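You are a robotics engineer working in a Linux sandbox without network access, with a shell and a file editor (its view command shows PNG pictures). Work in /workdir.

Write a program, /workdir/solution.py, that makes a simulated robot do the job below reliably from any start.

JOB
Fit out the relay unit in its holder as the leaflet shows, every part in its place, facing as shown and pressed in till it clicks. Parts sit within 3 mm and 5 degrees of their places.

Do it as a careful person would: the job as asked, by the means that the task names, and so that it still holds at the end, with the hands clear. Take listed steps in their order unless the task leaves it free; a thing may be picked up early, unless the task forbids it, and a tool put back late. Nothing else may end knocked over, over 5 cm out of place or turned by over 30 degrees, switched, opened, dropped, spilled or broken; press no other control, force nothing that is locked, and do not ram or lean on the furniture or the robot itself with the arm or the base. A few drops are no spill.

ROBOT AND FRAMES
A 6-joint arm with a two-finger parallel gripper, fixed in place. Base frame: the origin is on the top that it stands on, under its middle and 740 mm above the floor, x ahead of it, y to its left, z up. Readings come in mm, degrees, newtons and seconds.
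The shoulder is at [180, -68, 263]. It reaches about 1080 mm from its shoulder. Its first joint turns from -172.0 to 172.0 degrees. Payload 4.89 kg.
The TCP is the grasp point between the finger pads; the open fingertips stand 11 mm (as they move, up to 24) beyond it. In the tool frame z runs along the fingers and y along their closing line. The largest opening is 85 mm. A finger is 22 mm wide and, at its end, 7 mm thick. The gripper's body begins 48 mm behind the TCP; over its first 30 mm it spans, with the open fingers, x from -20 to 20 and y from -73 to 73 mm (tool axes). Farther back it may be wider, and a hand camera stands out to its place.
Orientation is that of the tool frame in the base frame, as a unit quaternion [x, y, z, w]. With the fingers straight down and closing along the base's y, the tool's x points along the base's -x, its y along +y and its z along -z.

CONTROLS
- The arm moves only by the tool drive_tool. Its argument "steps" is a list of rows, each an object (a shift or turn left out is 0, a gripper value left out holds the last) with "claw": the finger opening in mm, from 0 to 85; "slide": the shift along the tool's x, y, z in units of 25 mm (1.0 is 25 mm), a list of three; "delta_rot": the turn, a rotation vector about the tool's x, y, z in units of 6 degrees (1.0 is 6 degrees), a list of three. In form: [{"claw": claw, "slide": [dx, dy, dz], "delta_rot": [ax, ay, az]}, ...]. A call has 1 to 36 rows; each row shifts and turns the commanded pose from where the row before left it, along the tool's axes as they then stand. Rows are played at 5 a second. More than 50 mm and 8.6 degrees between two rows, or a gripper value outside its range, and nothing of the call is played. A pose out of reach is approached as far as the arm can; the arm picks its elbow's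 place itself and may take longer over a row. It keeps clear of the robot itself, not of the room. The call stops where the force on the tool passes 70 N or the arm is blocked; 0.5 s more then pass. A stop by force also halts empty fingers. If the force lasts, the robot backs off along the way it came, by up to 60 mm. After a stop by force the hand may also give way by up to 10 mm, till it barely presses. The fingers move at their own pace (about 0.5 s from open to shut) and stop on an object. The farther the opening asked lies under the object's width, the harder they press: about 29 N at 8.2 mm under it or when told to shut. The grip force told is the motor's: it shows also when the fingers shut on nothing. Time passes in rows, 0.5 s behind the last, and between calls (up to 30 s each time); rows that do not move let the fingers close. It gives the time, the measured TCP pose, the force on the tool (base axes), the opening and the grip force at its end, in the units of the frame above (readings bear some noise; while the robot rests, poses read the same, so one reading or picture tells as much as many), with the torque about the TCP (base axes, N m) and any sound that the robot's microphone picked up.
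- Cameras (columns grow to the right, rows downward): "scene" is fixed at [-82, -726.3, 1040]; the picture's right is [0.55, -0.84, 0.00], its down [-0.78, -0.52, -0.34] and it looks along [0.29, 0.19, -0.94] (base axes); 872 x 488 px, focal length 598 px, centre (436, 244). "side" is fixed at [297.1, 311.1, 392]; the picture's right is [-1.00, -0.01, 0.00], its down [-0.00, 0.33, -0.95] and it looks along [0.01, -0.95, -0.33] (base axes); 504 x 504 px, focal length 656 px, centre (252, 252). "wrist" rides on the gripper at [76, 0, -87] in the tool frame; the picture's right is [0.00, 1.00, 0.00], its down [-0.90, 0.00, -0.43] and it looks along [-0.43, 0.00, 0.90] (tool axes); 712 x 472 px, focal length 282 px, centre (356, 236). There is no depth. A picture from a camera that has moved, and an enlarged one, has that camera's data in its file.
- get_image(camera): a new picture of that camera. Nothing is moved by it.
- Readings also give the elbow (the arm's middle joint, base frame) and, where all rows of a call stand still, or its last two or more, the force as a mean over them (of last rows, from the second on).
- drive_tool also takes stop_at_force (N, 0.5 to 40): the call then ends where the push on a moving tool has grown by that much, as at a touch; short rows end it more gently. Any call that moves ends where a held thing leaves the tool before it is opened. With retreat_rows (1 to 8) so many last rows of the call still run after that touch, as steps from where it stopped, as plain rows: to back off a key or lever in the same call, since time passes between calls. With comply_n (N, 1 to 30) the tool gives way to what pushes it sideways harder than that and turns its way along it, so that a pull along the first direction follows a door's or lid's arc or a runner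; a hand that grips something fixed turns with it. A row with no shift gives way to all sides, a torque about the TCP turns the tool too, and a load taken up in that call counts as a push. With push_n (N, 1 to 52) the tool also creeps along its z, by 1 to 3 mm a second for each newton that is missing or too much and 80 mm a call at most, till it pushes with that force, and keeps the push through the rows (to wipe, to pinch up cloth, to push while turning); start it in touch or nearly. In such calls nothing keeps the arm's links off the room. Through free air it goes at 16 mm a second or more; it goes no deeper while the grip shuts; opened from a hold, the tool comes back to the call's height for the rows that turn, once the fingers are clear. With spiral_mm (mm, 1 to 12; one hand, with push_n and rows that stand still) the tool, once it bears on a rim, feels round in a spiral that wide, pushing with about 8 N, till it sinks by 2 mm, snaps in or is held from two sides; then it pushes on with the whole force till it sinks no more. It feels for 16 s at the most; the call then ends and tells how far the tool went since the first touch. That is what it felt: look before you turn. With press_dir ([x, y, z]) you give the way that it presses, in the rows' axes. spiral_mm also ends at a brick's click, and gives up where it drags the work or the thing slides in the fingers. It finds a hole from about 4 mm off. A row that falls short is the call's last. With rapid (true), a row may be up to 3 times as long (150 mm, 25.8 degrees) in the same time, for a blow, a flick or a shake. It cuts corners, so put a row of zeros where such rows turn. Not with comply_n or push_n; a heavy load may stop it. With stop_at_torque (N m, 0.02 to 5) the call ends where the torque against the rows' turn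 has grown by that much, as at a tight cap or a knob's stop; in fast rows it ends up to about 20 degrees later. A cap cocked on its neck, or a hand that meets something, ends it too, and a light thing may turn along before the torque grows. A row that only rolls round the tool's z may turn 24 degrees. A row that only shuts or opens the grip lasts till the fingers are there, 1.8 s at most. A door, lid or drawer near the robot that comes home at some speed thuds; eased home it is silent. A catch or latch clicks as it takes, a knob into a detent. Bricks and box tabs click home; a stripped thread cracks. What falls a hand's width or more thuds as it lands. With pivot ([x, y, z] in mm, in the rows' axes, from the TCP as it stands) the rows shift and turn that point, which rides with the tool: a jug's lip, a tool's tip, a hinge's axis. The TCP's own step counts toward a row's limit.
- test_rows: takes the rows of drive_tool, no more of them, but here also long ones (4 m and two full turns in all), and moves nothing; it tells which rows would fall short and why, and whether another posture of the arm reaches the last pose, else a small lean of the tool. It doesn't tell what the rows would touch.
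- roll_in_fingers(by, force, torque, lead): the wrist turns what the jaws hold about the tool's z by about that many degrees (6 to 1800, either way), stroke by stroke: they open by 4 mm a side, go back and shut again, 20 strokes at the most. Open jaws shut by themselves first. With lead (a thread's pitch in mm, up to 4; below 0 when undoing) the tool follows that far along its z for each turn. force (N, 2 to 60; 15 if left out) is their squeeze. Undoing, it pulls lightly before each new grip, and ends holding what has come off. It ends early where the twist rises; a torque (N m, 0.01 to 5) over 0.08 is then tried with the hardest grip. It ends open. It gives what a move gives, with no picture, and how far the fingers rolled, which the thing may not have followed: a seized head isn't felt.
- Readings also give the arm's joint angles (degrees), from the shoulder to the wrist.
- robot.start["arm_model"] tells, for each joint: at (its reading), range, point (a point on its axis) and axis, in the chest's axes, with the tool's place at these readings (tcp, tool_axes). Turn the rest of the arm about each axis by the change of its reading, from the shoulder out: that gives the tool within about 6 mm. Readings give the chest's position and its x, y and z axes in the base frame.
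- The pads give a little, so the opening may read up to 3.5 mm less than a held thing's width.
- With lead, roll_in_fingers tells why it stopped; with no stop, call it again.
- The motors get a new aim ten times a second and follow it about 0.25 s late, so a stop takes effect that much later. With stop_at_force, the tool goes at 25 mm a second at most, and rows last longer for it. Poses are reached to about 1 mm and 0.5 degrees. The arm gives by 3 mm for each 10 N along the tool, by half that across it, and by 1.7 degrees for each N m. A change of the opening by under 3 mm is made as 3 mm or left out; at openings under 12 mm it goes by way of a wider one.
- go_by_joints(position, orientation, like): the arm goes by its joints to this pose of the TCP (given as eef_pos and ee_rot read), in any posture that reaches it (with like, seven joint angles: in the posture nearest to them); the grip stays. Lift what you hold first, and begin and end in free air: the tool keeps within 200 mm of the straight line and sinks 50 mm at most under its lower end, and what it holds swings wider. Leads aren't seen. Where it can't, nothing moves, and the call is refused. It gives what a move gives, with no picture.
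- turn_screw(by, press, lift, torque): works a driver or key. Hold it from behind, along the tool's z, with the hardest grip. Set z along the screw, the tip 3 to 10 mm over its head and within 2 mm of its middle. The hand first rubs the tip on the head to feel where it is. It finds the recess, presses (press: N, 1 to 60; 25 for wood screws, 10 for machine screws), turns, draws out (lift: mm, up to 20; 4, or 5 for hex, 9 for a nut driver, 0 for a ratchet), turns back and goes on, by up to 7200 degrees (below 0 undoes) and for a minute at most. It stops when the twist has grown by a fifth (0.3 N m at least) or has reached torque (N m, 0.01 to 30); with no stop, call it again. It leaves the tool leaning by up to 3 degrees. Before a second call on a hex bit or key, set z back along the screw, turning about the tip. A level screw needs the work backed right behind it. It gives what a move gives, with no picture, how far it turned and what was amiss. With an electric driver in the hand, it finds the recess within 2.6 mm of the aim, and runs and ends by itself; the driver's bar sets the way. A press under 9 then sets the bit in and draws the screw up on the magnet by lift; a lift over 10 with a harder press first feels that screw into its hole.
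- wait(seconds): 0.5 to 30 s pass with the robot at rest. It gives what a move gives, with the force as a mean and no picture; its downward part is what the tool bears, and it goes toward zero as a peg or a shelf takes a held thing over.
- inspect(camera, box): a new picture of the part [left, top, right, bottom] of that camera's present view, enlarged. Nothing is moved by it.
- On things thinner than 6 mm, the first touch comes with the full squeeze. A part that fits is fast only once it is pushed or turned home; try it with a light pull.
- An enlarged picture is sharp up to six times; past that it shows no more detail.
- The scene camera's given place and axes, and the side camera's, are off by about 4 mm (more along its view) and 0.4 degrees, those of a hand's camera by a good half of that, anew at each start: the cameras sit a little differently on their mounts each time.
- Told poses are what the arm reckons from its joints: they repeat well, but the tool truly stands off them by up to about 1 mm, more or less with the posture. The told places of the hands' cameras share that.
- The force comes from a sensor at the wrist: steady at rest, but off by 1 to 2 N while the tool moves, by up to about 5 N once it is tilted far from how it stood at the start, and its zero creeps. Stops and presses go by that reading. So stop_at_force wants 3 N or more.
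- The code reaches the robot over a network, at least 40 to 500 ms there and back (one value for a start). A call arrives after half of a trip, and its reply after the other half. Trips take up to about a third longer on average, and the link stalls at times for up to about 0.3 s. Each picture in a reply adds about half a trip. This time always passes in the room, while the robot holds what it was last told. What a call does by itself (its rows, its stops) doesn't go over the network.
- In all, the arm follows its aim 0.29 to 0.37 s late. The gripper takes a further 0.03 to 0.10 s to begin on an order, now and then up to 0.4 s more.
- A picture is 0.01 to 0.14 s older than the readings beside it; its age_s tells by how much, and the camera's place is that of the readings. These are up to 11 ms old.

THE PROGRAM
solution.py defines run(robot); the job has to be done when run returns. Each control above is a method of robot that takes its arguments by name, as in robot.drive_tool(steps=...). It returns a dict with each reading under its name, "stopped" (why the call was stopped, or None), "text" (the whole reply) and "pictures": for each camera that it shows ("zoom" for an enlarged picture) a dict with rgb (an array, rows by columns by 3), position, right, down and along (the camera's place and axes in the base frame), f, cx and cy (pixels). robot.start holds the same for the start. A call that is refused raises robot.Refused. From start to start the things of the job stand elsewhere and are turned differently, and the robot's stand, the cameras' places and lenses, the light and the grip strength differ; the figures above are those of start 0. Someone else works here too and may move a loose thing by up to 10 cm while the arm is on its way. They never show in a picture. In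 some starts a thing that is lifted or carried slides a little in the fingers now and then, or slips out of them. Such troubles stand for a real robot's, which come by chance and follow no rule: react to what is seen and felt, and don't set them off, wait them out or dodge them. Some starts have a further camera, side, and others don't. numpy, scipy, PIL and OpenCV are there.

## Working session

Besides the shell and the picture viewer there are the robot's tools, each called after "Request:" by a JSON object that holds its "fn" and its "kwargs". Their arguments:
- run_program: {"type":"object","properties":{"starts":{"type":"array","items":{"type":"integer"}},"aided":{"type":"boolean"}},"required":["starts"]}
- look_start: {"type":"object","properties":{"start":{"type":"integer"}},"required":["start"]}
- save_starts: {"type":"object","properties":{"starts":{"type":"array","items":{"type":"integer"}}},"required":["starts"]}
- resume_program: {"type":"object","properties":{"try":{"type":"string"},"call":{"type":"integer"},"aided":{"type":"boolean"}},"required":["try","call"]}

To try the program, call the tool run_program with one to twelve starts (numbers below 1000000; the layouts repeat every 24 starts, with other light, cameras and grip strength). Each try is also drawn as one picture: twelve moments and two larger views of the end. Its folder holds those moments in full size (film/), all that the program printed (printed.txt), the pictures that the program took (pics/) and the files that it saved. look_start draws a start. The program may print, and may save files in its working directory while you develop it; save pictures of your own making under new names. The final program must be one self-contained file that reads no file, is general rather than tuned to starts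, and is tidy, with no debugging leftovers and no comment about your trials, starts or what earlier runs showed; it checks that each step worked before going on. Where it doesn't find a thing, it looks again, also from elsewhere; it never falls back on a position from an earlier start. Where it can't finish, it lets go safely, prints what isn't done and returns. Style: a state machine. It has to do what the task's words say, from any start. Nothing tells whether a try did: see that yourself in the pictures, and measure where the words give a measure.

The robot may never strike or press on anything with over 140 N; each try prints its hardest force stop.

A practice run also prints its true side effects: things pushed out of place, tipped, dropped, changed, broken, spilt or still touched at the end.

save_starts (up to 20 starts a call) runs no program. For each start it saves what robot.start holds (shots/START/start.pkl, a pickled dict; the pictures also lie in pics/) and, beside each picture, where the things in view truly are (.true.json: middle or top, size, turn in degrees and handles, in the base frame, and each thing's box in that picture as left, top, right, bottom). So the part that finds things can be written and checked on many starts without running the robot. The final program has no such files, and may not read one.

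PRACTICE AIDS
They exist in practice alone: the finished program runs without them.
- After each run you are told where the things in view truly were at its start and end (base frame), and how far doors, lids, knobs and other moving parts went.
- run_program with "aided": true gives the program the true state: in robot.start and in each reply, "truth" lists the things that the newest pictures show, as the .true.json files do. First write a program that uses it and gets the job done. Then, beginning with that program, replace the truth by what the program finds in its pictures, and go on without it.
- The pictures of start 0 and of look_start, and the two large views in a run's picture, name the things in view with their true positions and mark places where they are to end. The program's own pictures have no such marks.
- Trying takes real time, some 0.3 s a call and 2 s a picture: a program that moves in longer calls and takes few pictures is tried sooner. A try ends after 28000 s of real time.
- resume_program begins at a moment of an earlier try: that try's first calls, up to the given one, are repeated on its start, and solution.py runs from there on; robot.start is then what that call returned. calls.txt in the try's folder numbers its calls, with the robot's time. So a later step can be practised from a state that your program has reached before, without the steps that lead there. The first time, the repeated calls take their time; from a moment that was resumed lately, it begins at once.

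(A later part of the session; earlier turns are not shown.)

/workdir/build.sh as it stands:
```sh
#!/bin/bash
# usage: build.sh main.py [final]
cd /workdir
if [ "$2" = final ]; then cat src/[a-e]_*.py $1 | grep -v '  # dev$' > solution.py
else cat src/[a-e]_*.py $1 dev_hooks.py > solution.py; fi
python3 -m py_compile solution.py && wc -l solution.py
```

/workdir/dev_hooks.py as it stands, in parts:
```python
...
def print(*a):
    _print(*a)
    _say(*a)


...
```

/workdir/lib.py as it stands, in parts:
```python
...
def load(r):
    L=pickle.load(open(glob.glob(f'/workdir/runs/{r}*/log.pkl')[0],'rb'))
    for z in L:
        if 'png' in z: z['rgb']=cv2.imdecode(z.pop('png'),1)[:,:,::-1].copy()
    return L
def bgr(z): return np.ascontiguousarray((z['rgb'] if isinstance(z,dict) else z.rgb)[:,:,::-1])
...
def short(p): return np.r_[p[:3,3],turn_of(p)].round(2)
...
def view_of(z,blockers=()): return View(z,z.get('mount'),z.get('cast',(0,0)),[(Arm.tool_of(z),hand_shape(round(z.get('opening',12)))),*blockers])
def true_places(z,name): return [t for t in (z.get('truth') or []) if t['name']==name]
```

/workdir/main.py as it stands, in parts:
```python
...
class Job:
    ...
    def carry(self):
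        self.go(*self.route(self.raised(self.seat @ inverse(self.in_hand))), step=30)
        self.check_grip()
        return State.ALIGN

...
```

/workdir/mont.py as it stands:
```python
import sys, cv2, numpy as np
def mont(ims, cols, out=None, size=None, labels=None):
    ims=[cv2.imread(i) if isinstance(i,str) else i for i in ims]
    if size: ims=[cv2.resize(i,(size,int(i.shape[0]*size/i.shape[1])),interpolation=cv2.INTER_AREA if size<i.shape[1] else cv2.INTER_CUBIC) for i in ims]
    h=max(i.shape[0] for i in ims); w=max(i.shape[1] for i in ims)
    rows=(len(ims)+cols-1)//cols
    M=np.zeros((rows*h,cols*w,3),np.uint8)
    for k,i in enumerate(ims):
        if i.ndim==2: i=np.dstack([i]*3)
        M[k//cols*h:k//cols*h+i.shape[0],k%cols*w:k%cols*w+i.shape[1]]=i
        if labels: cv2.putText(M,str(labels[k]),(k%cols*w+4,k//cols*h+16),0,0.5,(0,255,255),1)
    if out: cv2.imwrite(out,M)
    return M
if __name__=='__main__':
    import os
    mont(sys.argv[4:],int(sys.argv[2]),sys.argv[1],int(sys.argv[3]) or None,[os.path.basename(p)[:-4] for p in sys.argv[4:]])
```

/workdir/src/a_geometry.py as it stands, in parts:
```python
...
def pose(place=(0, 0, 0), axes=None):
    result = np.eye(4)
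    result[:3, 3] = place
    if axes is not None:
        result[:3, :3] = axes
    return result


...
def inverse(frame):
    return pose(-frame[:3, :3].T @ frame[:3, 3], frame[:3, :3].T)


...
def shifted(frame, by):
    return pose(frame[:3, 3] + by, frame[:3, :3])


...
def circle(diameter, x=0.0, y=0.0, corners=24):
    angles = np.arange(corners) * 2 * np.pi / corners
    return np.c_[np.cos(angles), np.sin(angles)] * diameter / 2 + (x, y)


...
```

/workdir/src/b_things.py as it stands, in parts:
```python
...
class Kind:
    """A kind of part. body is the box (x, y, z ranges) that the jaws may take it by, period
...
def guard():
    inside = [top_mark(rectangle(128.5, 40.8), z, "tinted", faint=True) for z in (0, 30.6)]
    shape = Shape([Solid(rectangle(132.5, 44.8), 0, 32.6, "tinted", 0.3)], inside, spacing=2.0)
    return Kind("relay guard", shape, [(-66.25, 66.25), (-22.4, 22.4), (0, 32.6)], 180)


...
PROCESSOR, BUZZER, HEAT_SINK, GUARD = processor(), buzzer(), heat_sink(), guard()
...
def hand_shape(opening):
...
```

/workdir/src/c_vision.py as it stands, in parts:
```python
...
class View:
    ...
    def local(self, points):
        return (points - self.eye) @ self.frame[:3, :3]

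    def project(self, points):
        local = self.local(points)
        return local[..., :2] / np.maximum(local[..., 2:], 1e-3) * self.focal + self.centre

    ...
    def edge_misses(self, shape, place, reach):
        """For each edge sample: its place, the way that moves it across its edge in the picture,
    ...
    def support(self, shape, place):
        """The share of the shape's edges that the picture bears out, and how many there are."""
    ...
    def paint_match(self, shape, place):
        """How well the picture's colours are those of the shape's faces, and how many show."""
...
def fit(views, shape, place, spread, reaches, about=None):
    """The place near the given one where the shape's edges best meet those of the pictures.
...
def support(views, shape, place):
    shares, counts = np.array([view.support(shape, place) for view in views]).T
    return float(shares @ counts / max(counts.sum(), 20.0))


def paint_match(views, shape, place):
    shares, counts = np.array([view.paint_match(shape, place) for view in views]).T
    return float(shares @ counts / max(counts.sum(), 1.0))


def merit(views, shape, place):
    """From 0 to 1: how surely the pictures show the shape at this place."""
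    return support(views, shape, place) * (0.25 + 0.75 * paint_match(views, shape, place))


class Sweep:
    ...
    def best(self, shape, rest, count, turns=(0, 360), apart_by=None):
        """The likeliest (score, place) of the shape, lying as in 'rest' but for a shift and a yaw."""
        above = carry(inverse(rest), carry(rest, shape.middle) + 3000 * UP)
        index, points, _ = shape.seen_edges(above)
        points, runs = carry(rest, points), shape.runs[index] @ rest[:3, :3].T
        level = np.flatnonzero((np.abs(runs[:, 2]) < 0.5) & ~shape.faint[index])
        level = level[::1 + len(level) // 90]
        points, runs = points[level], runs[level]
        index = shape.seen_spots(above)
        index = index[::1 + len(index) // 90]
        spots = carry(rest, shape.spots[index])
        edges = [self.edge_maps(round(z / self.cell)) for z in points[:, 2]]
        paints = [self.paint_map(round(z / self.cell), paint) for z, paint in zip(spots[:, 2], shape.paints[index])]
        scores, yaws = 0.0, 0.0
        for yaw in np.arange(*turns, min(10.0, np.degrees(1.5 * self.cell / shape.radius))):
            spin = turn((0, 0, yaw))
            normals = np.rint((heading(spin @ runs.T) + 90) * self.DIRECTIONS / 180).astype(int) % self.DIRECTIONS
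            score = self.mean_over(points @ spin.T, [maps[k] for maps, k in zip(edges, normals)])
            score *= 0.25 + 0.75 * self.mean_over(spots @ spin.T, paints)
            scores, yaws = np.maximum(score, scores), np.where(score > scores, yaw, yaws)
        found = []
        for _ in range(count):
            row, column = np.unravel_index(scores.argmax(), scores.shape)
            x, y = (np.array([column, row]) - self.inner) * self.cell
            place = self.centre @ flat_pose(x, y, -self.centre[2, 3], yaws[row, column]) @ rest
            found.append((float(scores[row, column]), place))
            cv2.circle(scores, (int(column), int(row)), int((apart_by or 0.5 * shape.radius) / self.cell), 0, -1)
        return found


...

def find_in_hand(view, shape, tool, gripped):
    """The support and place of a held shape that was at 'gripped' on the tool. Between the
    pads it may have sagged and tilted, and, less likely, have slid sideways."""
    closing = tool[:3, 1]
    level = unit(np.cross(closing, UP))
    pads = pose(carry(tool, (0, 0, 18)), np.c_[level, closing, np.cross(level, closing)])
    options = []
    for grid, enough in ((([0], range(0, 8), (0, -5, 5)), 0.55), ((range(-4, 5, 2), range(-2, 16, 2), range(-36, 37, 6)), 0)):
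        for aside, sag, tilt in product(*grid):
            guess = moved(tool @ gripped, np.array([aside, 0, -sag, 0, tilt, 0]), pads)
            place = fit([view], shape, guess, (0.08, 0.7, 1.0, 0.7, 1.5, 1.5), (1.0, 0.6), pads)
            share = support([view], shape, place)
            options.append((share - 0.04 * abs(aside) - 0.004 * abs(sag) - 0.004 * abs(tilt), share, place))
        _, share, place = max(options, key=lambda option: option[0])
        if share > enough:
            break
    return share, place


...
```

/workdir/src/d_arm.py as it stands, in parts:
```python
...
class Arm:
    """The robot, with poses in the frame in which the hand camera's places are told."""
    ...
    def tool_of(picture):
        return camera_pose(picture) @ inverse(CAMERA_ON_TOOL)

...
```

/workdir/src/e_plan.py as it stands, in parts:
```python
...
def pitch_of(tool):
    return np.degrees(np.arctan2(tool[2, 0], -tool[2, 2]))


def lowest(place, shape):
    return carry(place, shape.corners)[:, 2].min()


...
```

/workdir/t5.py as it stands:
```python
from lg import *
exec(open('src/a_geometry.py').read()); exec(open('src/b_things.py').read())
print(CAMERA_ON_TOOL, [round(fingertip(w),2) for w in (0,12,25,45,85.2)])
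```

View /workdir/v/b.png

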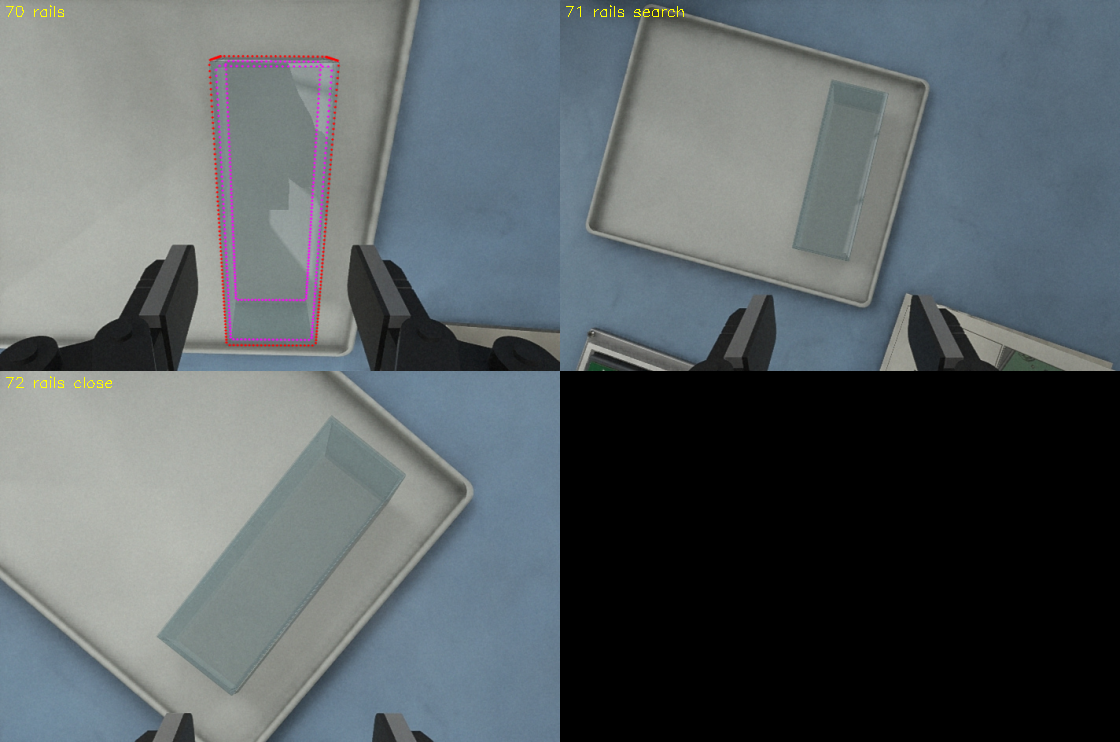

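View /workdir/runs/015_start5/film.png

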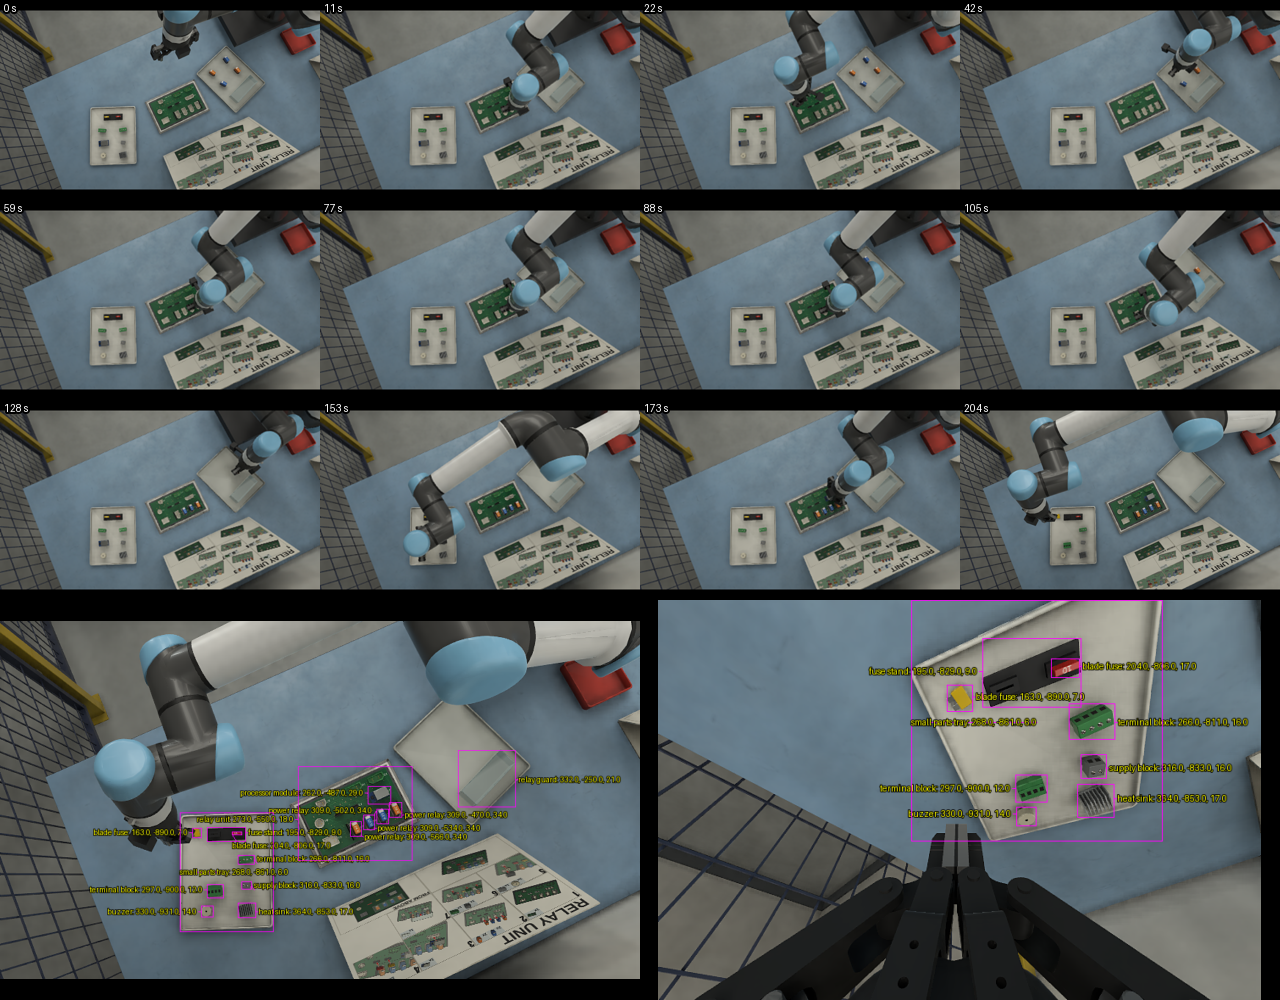

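```bash
cd /workdir && sed -n 195,280p runs/015_start5/trace.txt | cut -c1-260; python3 - <<'E'
from lib import *
L=load('015_start5')
for i,z in enumerate(L):
    ts=true_places(z,'terminal block')
    if ts: print(i,z['call'],z.get('step'),[(t['centre'],t['yaw'],t['tilt']) for t in ts])
E
```

```text
    [105] pic 29 wrist f1477 (1.0s)
seated 0.92 [-0.1  -0.3   1.15  0.34  0.13 -0.4 ]
>> CHOOSE U1
    [106] test_rows 13  tNone pNone FNone opNone/None every row is in reach (0.5s)
grasp processor module [ 281.12 -910.79    3.98   -0.09   -0.11 -108.29] pitch -10 -10 yaw -108 w 21.0 z [-8.5   0.   36.03]
>> APPROACH U1
    [107] drive_tool 15  t152.8 p[286.2, -902.5, 86.8] F[0.6, 0.0, 0.4] op29.5/0.0  (2.3s)
    [108] pic 30 wrist f1196 (1.6s)
hover 0.94 [-0.45  0.01  0.06 -0.04  0.1  -0.18]
>> GRASP U1
    [109] drive_tool 4  t154.7 p[286.5, -902.5, 65.4] F[0.9, -0.5, 0.8] op29.5/0.1  (1.0s)
    [110] drive_tool 5 {'stop_at_force': 8} t156.7 p[285.3, -902.2, 40.4] F[0.7, 0.0, 0.9] op29.5/0.0  (1.2s)
    [111] pic 31 wrist f1497 (1.1s)
at 0.91 [ 0.08 -0.09  0.04 -0.    0.02  0.04] tool off [ 0.14 -0.18 -0.35  0.01 -0.14  0.07]
    [112] drive_tool 3  t158.5 p[285.3, -902.2, 40.5] F[0.8, 0.0, 1.3] op20.9/39.2  (2.3s)
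>> CARRY U1
    [113] drive_tool 19  t163.1 p[260.7, -477.3, 97.0] F[0.5, -0.8, 0.7] op20.9/38.5  (5.6s)
>> ALIGN U1
    [114] pic 32 wrist f912 (1.7s)
held 0.95 [-0.  -0.1 -0.1] [ 0.3 -0.  -0.2]
board 0.77 [-0.01  0.13 -0.61  0.01  0.01 -0.06]
    [115] drive_tool 5  t165.7 p[263.0, -477.6, 71.3] F[-0.1, -0.1, 0.6] op20.9/38.6  (3.7s)
    [116] pic 33 wrist f1063 (1.2s)
held 0.95 [-0.  -0.1 -0. ] [ 0.2 -0.  -0.2]
board 0.82 [-0.07 -0.16  0.13  0.01  0.    0.  ]
    [117] drive_tool 2  t167.8 p[262.0, -478.2, 67.5] F[0.5, -0.4, 0.8] op20.9/39.3  (2.8s)
>> PRESS U1
    [118] drive_tool 11 {'stop_at_force': 4} t169.2 p[261.9, -477.9, 66.0] F[0.7, -0.1, 0.5] op20.9/39.1 stopped in row 4: the force on the tool changed by as much as was asked; the commanded pos (2.5s)
touch [ 0.18 -0.18  8.89 -0.04 -0.15 -0.29]
    [119] drive_tool 5 {'push_n': 15, 'press_dir': [0.18, -0.01, 0.98]} t171.0 p[262.2, -477.8, 61.4] F[1.2, 6.0, 12.3] op20.9/38.4  (3.2s)
push 15 [ 0.14  0.16  4.3   0.04 -0.23 -0.28]
    [120] drive_tool 5 {'push_n': 25, 'press_dir': [0.18, -0.01, 0.98]} t172.8 p[262.3, -477.5, 57.2] F[-0.1, 9.8, 24.4] op20.9/39.4 heard: snap (4.0s)
push 25 [-0.1   0.31  0.11  0.12 -0.31 -0.27]
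>> RELEASE U1
    [121] drive_tool 5 {'push_n': 2, 'press_dir': [0.18, -0.01, 0.98]} t174.5 p[262.2, -477.7, 57.4] F[1.4, 2.5, 1.4] op20.9/39.3  (3.8s)
    [122] drive_tool 3  t176.1 p[261.9, -478.7, 57.6] F[0.4, 0.2, 0.9] op26.8/0.1  (1.7s)
    [123] drive_tool 2  t177.3 p[261.8, -478.7, 90.5] F[0.3, -0.3, -0.3] op26.8/0.1  (0.8s)
    [124] pic 34 wrist f1511 (1.3s)
seated 1.0 [-0.37  0.16  0.36 -0.21  0.14 -0.6 ]
>> CHOOSE F1
    [125] test_rows 13  tNone pNone FNone opNone/None every row is in reach (0.4s)
grasp yellow fuse [ 183.33 -852.      6.85    0.03   -0.01 -114.16] pitch 0 0 yaw -114 w 5.4 z [-0.    0.   32.93]
>> APPROACH F1
    [126] drive_tool 11  t180.7 p[185.6, -852.0, 84.3] F[0.3, 0.1, 0.7] op14.8/0.0  (1.8s)
    [127] pic 35 wrist f1358 (1.1s)
hover 0.93 [-0.1   0.12 -0.09 -0.   -0.02  0.71]
>> GRASP F1
    [128] drive_tool 4  t182.7 p[185.5, -852.6, 64.7] F[0.4, -0.4, 0.4] op14.8/0.1  (1.0s)
    [129] drive_tool 5 {'stop_at_force': 8} t184.7 p[185.0, -851.7, 40.0] F[-0.1, -0.2, 0.8] op14.8/0.1  (1.7s)
    [130] pic 36 wrist f1686 (0.8s)
at 0.92 [ 0.2  -0.05 -0.03  0.   -0.02 -0.06] tool off [ 0.59 -0.04 -0.11 -0.19  0.24 -0.3 ]
    [131] drive_tool 3  t186.5 p[184.9, -851.7, 40.2] F[0.0, -0.4, 0.8] op5.2/36.8  (2.0s)
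>> CARRY F1
    [132] drive_tool 15  t188.1 p[201.8, -811.8, 93.7] F[0.2, -0.5, 0.6] op0.0/31.0 stopped in row 5: the held thing left the tool; the commanded pose is now the measured one (2.0s)
F1, carry: stopped in row 5: the held thing left the tool; the commanded pose is now the measured one
>> RECOVER F1
    [133] drive_tool 3  t189.4 p[202.0, -811.6, 93.6] F[0.3, -0.5, 0.4] op0.0/31.5  (1.0s)
LOST t: 189.4
eef_pos: [202.0, -811.6, 93.6]
ee_rot: [0.82, 0.573, 0.0, 0.0]
force: [0.3, -0.5, 0.4]
mean force: [0.22, -0.7, 0.35]
wrist_torque: [0.08, 0.04, 0.0]
opening: 0.0
gripper_force: 31.5
joint angles: [-89.4, 56.7, 0.0, 57.4, 114.1, 90.0, 20.7]
elbow: [70.0, -355.0, 496.1]
joints allow a turn about the tool's z of: [150.0, -190.0]
chest position: [-0.1, -0.0, 263.1]
chest axes: [[1.0, 0.0, 0.0], [0.0, 1.0, 0.0], [0.0, 0.0, 1.0]]
F1, recover: the yellow fuse slipped from the fingers
>> RECOVER F1
>> CHOOSE F1
>> SEARCH F1
    [134] test_rows 9  tNone pNone FNone opNone/None every row is in reach (0.2s)
    [135] drive_tool 24  t195.2 p[236.2, -717.8, 171.5] F[0.6, -0.5, 0.9] op0.0/31.1  (3.4s)
    [136] pic 37 wrist f404 (1.5s)
search [(0.87, array([ 159.84, -899.58,    6.08,   10.39,  122.  ,  122.35])), (0.82, array([ 160.21, -899.59,    6.21,   11.04,  122.08,  121.91])), (0.82, array([ 160.27, -899.57,    6.23,   10.75,  121.85,  122.14])), (0.67, array([ 164.02, -880.97,    6.96
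    [137] test_rows 7  tNone pNone FNone opNone/None every row is in reach (2.0s)
    [138] drive_tool 17  t202.0 p[179.6, -906.7, 88.2] F[-0.5, 0.1, 0.7] op0.0/31.7  (4.8s)
    [139] pic 38 wrist f1196 (1.3s)
close 0.94 [ 160.45 -899.45    6.02   10.6   121.99  122.27]
>> CHOOSE F1
F1, choose: no way to grasp the yellow fuse
>> LEAVE F1
    [140] drive_tool 3  t203.8 p[179.9, -907.2, 176.3] F[0.0, -0.1, 0.3] op0.0/31.1  (1.8s)
0 1 None [([266.0, -811.0, 16.0], -105.0, 0), ([230.0, -893.0, 16.0], -119.0, 0)]
1 2 None [([266.0, -811.0, 16.0], -105.0, 0), ([230.0, -893.0, 16.0], -119.0, 0)]
2 5 None [([266.0, -811.0, 16.0], -105.0, 0), ([230.0, -893.0, 16.0], -119.0, 0)]
3 8 K1 [([266.0, -811.0, 16.0], -105.0, 0), ([230.0, -893.0, 16.0], -119.0, 0)]
4 11 K1 [([266.0, -811.0, 16.0], -105.0, 0), ([230.0, -893.0, 16.0], -119.0, 0)]
5 14 K1 [([266.0, -811.0, 16.0], -105.0, 0), ([230.0, -893.0, 16.0], -119.0, 0)]
6 17 K1 [([266.0, -811.0, 16.0], -105.0, 0), ([230.0, -893.0, 16.0], -119.0, 0)]
7 20 K1 [([266.0, -811.0, 16.0], -105.0, 0), ([230.0, -893.0, 16.0], -119.0, 0)]
8 23 K1 [([266.0, -811.0, 16.0], -105.0, 0), ([230.0, -893.0, 16.0], -119.0, 0)]
9 26 K1 [([266.0, -811.0, 16.0], -105.0, 0), ([230.0, -893.0, 16.0], -119.0, 0)]
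10 29 K1 [([266.0, -811.0, 16.0], -105.0, 0), ([230.0, -893.0, 16.0], -119.0, 0)]
11 32 K1 [([266.0, -811.0, 16.0], -105.0, 0), ([230.0, -893.0, 16.0], -119.0, 0)]
12 35 K1 [([266.0, -811.0, 16.0], -105.0, 0), ([230.0, -893.0, 16.0], -119.0, 0)]
13 37 K1 [([266.0, -811.0, 16.0], -105.0, 0), ([230.0, -893.0, 16.0], -119.0, 0)]
14 46 K1 [([266.0, -811.0, 16.0], -105.0, 0), ([230.0, -893.0, 16.0], -119.0, 0)]
15 49 K2 [([266.0, -811.0, 16.0], -105.0, 0), ([230.0, -893.0, 16.0], -119.0, 0)]
16 52 K2 [([266.0, -811.0, 16.0], -105.0, 0), ([230.0, -893.0, 16.0], -119.0, 0)]
17 55 K2 [([266.0, -811.0, 16.0], -105.0, 0), ([230.0, -893.0, 16.0], -119.0, 0)]
18 57 K2 [([266.0, -811.0, 16.0], -105.0, 0), ([230.0, -893.0, 16.0], -119.0, 0)]
19 66 K2 [([266.0, -811.0, 16.0], -105.0, 0), ([230.0, -893.0, 16.0], -119.0, 0)]
20 69 K3 [([266.0, -811.0, 16.0], -105.0, 0), ([230.0, -893.0, 16.0], -119.0, 0)]
21 72 K3 [([266.0, -811.0, 16.0], -105.0, 0), ([230.0, -893.0, 16.0], -119.0, 0)]
22 75 K3 [([266.0, -811.0, 16.0], -105.0, 0), ([230.0, -893.0, 16.0], -119.0, 0)]
23 77 K3 [([266.0, -811.0, 16.0], -105.0, 0), ([230.0, -893.0, 16.0], -119.0, 0)]
24 86 K3 [([266.0, -811.0, 16.0], -105.0, 0), ([230.0, -893.0, 16.0], -119.0, 0)]
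25 89 K4 [([266.0, -811.0, 16.0], -105.0, 0), ([230.0, -893.0, 16.0], -119.0, 0)]
26 92 K4 [([266.0, -811.0, 16.0], -105.0, 0), ([230.0, -893.0, 16.0], -119.0, 0)]
27 95 K4 [([266.0, -811.0, 16.0], -105.0, 0), ([230.0, -893.0, 16.0], -119.0, 0)]
28 97 K4 [([266.0, -811.0, 16.0], -105.0, 0), ([230.0, -893.0, 16.0], -119.0, 0)]
29 105 K4 [([266.0, -811.0, 16.0], -105.0, 0), ([230.0, -893.0, 16.0], -119.0, 0)]
30 108 U1 [([266.0, -811.0, 16.0], -105.0, 0), ([230.0, -893.0, 16.0], -119.0, 0)]
31 111 U1 [([266.0, -811.0, 16.0], -105.0, 0), ([230.0, -893.0, 16.0], -119.0, 0)]
32 114 U1 [([266.0, -811.0, 16.0], -105.0, 0), ([230.0, -893.0, 16.0], -119.0, 0)]
33 116 U1 [([266.0, -811.0, 16.0], -105.0, 0), ([230.0, -893.0, 16.0], -119.0, 0)]
34 124 U1 [([266.0, -811.0, 16.0], -105.0, 0), ([230.0, -893.0, 16.0], -119.0, 0)]
35 127 F1 [([266.0, -811.0, 16.0], -105.0, 0), ([230.0, -893.0, 16.0], -119.0, 0)]
36 130 F1 [([266.0, -811.0, 16.0], -105.0, 0), ([230.0, -893.0, 16.0], -119.0, 0)]
37 136 F1 [([266.0, -811.0, 16.0], -105.0, 0), ([230.0, -893.0, 16.0], -119.0, 0)]
38 139 F1 [([266.0, -811.0, 16.0], -105.0, 0), ([297.0, -900.0, 12.0], -109.0, 90)]
```

```bash
cd /workdir && python3 - <<'E'
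from lib import *
L=load('015_start5')
for i in (37,38):
    T=Arm.tool_of(L[i]); print(short(T),'pitch',pitch_of(T),'lowest',lowest(T,hand_shape(0)))
mont([bgr(L[i]) for i in (35,36,37,38)],2,'v/a.png',640,['35','36','37','38'])
for r,i in (('015_start17',70),):
    L=load(r); z=L[i]; v=view_of(z)
    print(support([v],GUARD.shape,z['place']),paint_match([v],GUARD.shape,z['place']))
import collections
for s in range(24):
    import glob,json
    fs=glob.glob(f'shots/{s}/pics/*.true.json')
    things={}
    for f in fs:
        d=json.load(open(f))
        for t in (d if isinstance(d,list) else d.get('things',d)):
            things.setdefault(t['name'],t)
    if s==0: print({k:v for k,v in things.items()})
    print(s,[k for k in things if k not in ('power relay','blade fuse','terminal block','supply block','buzzer','heat sink','relay guard','processor module','fuse stand','relay unit','small parts tray')])
E
grep -h "^touch" runs/015_start*/trace.txt | tr -d '[]' | awk '{printf "%s ", $4} NR%13==0{print ""}'
```

```text
[ 234.61 -717.8   171.54   90.55 -129.78   19.88] pitch 24.97314613564976 lowest 144.91632933589574
[ 177.87 -906.68   88.38   63.37  153.18   -8.39] pitch -15.16124129678826 lowest 62.11161036676968
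0.6223572147445731 0.9207503795623779
{'power relay': {'name': 'power relay', 'centre': [192.0, -288.0, 18.0], 'size': [13.0, 29.0, 27.0], 'yaw': -104.0, 'tilt': 0, 'foot_top_z': [4.0, 31.0]}, 'blade fuse': {'name': 'blade fuse', 'centre': [194.0, -823.0, 17.0], 'size': [19.0, 5.0, 19.0], 'yaw': -78.0, 'tilt': 0, 'foot_top_z': [7.0, 26.0], 'box': [307, 394, 318, 404]}, 'terminal block': {'name': 'terminal block', 'centre': [247.0, -791.0, 16.0], 'size': [31.0, 15.0, 24.0], 'yaw': -70.0, 'tilt': 0, 'foot_top_z': [4.0, 28.0], 'box': [322, 406, 341, 426]}, 'supply block': {'name': 'supply block', 'centre': [301.0, -780.0, 16.0], 'size': [17.0, 15.0, 24.0], 'yaw': -86.0, 'tilt': 0, 'foot_top_z': [4.0, 28.0], 'box': [334, 425, 343, 433]}, 'processor module': {'name': 'processor module', 'centre': [318.0, -863.0, 13.0], 'size': [44.0, 24.0, 18.0], 'yaw': -73.0, 'tilt': 0, 'foot_top_z': [4.0, 22.0]}, 'heat sink': {'name': 'heat sink', 'centre': [351.0, -769.0, 17.0], 'size': [30.0, 24.0, 26.0], 'yaw': -66.0, 'tilt': 0, 'foot_top_z': [4.0, 30.0]}, 'buzzer': {'name': 'buzzer', 'centre': [369.0, -852.0, 14.0], 'size': [23.0, 23.0, 19.0], 'yaw': -78.0, 'tilt': 0, 'foot_top_z': [4.0, 23.0]}, 'relay guard': {'name': 'relay guard', 'centre': [346.0, -294.0, 21.0], 'size': [132.0, 45.0, 33.0], 'yaw': -108.0, 'tilt': 0, 'foot_top_z': [4.0, 37.0], 'box': [546, 439, 574, 463]}}
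0 []
1 ['relay kit tray']
2 ['leaflet', 'relay kit tray']
3 ['relay kit tray', 'leaflet']
4 ['relay kit tray']
5 ['relay kit tray']
6 ['relay kit tray']
7 ['leaflet', 'relay kit tray', 'scrap tray']
8 []
9 ['relay kit tray', 'leaflet']
10 []
11 ['relay kit tray']
12 ['relay kit tray', 'leaflet']
13 ['leaflet', 'relay kit tray']
14 ['relay kit tray', 'leaflet']
15 ['relay kit tray']
16 []
17 []
18 ['leaflet', 'relay kit tray']
19 []
20 []
21 ['leaflet']
22 ['relay kit tray', 'leaflet']
23 ['relay kit tray', 'leaflet']
6.13 6.27 6.62 8.25 6.59 8.05 8.72 3.83 1.02 4.1 1.91 1.23 1.71 
5.94 6.58 7.66 7.95 8.4 7.22 5.92 3.72 2.29 1.62 4.18 2.03 6.53 
6.73 6.35 7.3 8.38 5.19 5.66 1.55 2.52 1.73 1.34 1.16 1.74 6.01 
6.61 6.38 5.83 5.83 6.04 5.87 3.54 2.4 3.46 1.26 1. 2.12 7.42 
6.52 6.48 7.05 8.53 7.66 6.11 4. 0.96 3.84 3.2 1.1 1.3 6.18 
6.76 5.9 6.12 8.89 5.7 3.04 2.01 4.12 4.47 6.45 6.28 1.22 0.96 
4.43 4.93 2.42 5.82 6.84 7.42 7.7 8.46 7.52 6.09 1.41 1.1 1.71 
1.43 0.86 1.54 
```

View /workdir/v/a.png

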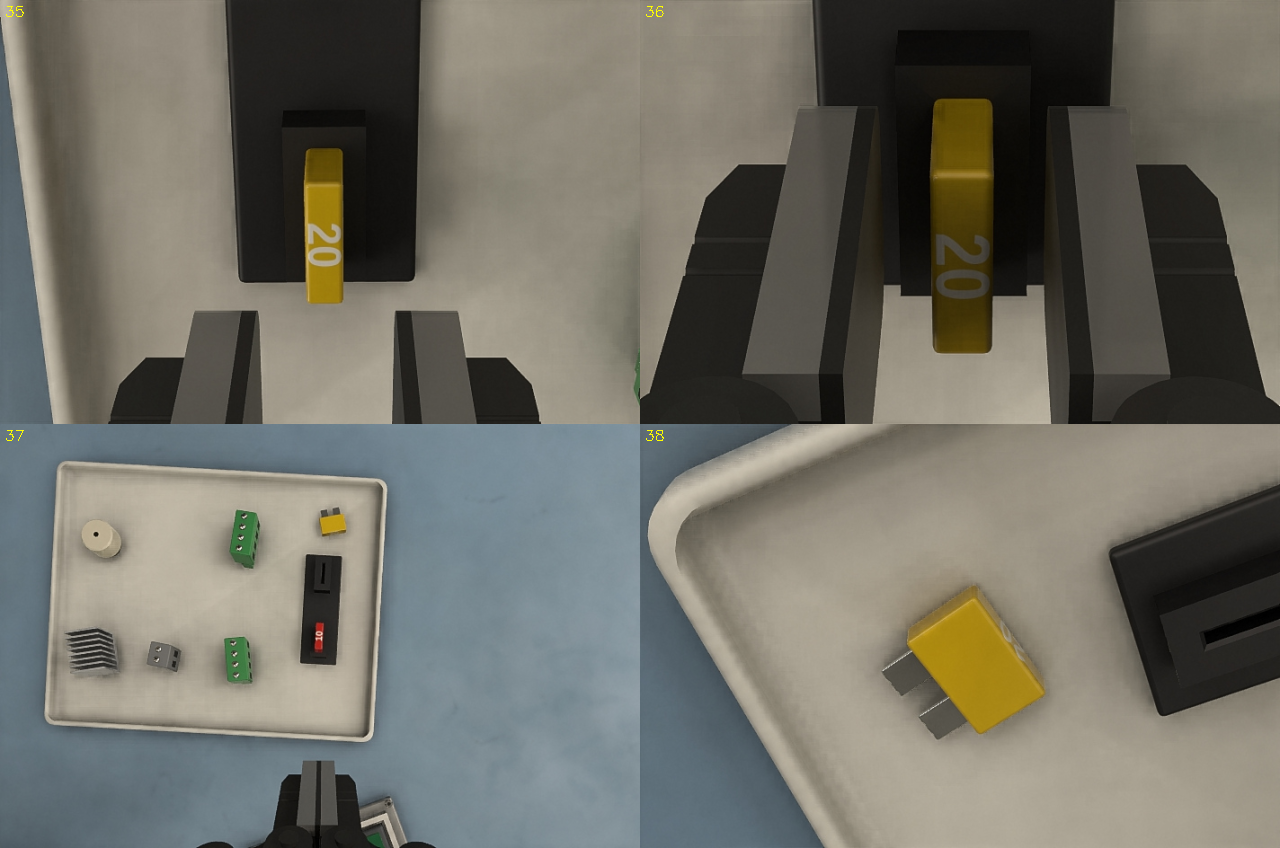

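```bash
cd /workdir && cat > t18.py <<'E'
from lib import *
import sys
ims=[];lab=[]
for r in ('015_start17','015_start3','015_start4','015_start9','015_start12','015_start20','014_start2'):
    L=load(r)
    for i,z in enumerate(L):
        if z.get('step')=='rails' and z.get('in_hand') is None and z.get('place') is not None:
            v=view_of(z); sh=GUARD.shape
            p=fit([v],sh,z['place'],(1.5,1.5,.4,.3,.3,3),(1,.7,.5),pose(carry(z['place'],sh.middle)))
            print(r,i,'sup %.2f paint %.2f'%(support([v],sh,p),paint_match([v],sh,p)),short(inverse(z['place'])@p),'faint',round(v.faint,2))
            P,_,miss,st,w=v.edge_misses(sh,p,0.6)
            im=bgr(v)
            allowed=np.maximum(0.3,v.local(P)[:,2]/v.focal); b=np.minimum(st/(2*v.faint),1)*np.exp(-.5*(miss/allowed)**4)
            for (u,vv),bb,ww in zip(v.project(P),b,w):
                if ww>0.25: cv2.circle(im,(int(u),int(vv)),1,(0,int(255*bb),int(255*(1-bb))),-1)
            if len(ims)<6: ims.append(im);lab.append(f'{r} {i}')
mont(ims,2,'v/a.png',712,lab)
E
python3 t18.py
```

```text
015_start17 70 sup 0.90 paint 0.92 [ 0.27  0.1   0.96 -0.27  0.26  0.01] faint 0.29
015_start3 70 sup 0.82 paint 0.91 [ 0.03  0.16  0.47  0.1   0.36 -0.04] faint 0.32
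015_start3 71 sup 0.85 paint 0.90 [-0.07 -0.01 -0.02 -0.13 -0.01 -0.05] faint 0.36
015_start3 74 sup 0.79 paint 0.32 [ 0.46 -0.14  0.12  0.17  0.22  0.1 ] faint 0.49
015_start4 70 sup 0.65 paint 0.92 [ 0.12 -0.08  0.22  0.12 -0.13 -0.03] faint 0.32
015_start4 71 sup 0.81 paint 0.89 [ 0.1   0.23  0.07 -0.16  0.11 -0.05] faint 0.36
015_start4 74 sup 0.81 paint 0.33 [0.29 0.31 0.03 0.1  0.12 0.2 ] faint 0.48
015_start9 70 sup 0.91 paint 0.94 [ 0.45  0.12  0.37  0.02  0.4  -0.17] faint 0.22
015_start9 71 sup 0.92 paint 0.92 [ 0.07  0.09  0.02 -0.03  0.07 -0.03] faint 0.24
015_start9 74 sup 0.88 paint 0.34 [ 0.25  0.2   0.08  0.14  0.25 -0.29] faint 0.35
015_start12 75 sup 0.91 paint 0.95 [ 0.34 -0.24  0.42  0.15  0.43 -0.08] faint 0.2
015_start12 76 sup 0.90 paint 0.90 [ 0.24 -0.12 -0.28 -0.06  0.02  0.03] faint 0.2
015_start12 79 sup 0.91 paint 0.32 [ 0.04  0.26  0.01  0.09  0.14 -0.21] faint 0.31
015_start20 70 sup 0.77 paint 0.95 [ 0.42 -0.27  1.09  0.12  0.14 -0.12] faint 0.2
015_start20 71 sup 0.90 paint 0.92 [-0.13  0.08  0.12  0.01 -0.    0.04] faint 0.2
015_start20 74 sup 0.88 paint 0.35 [ 0.09 -0.34  0.48  0.18  0.09 -0.29] faint 0.3
014_start2 72 sup 0.70 paint 0.83 [-0.61 -0.06 -0.56  0.15 -0.05  0.18] faint 0.32
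014_start2 73 sup 0.68 paint 0.77 [ 0.02  0.03  0.38  0.01  0.11 -0.1 ] faint 0.36
014_start2 76 sup 0.71 paint 0.34 [ 0.03  0.24 -0.14  0.08 -0.26  0.03] faint 0.5
```

View /workdir/v/a.png

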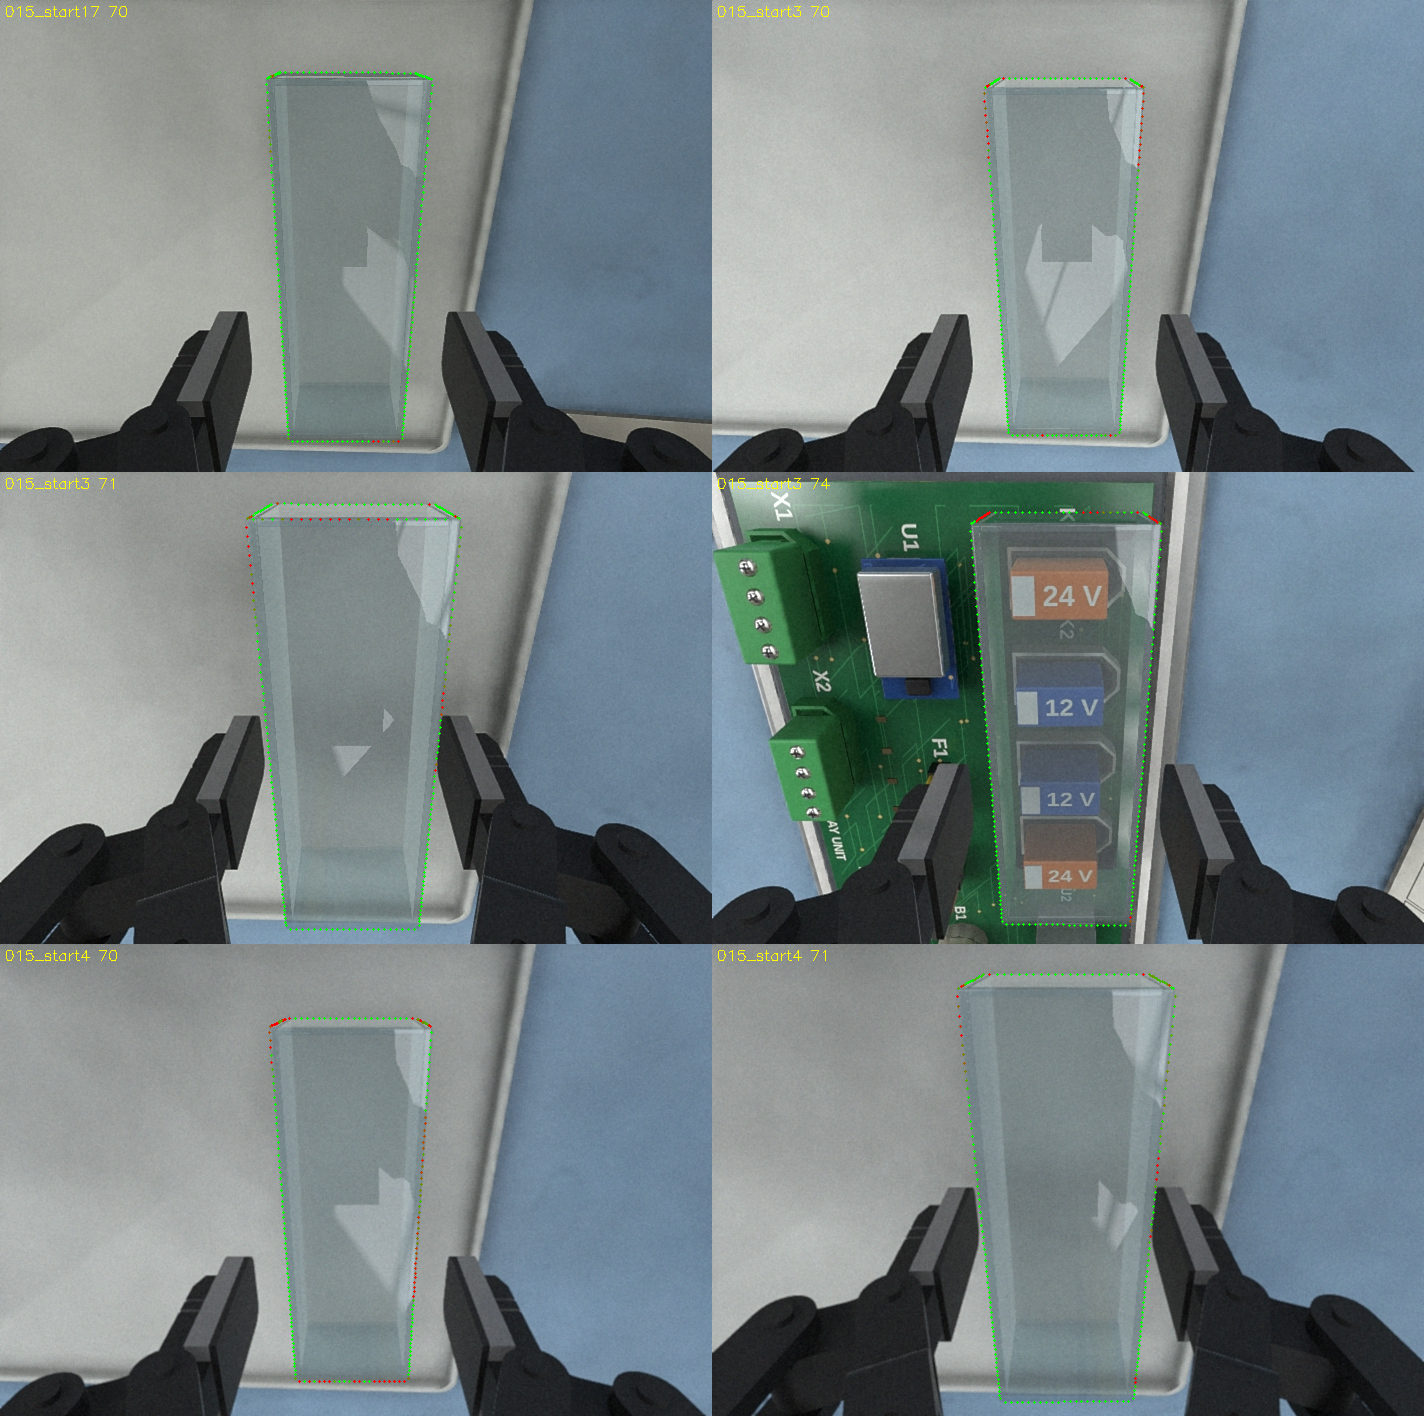

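```bash
cd /workdir && python3 - <<'E'
import re
p='src/c_vision.py'; s=open(p).read()
old=s[s.index("    found = []\n    for spin in spins:"):s.index("def find_in_hand")]
new='''    roughs = [rough for spin in spins
              for _, rough in sweep.best(shape, shifted(guess, -middle), 3, (spin - turned_by, spin + turned_by), 2.0)]
    places = [fit(views, shape, rough, (1.5, 1.5, 0.4, 0.3, 0.3, 3), (1.0, 0.7, 0.5), pose(carry(rough, shape.middle)))
              for rough in [guess] + roughs]
    return max(((merit(views, shape, place), place) for place in places), key=lambda option: option[0])


'''
s=s.replace(old,new); open(p,'w').write(s)
p='src/b_things.py'; s=open(p).read()
s=s.replace('''    return Kind("relay guard", shape, [(-66.25, 66.25), (-22.4, 22.4), (0, 32.6)], 180)
''','''    kind = Kind("relay guard", shape, [(-66.25, 66.25), (-22.4, 22.4), (0, 32.6)], 180)
    kind.fallen = [rest for rest in kind.fallen if abs(rest[2, 1]) > 0.9]
    return kind
''')
open(p,'w').write(s)
E
./build.sh main.py
```

```text
1520 solution.py
```

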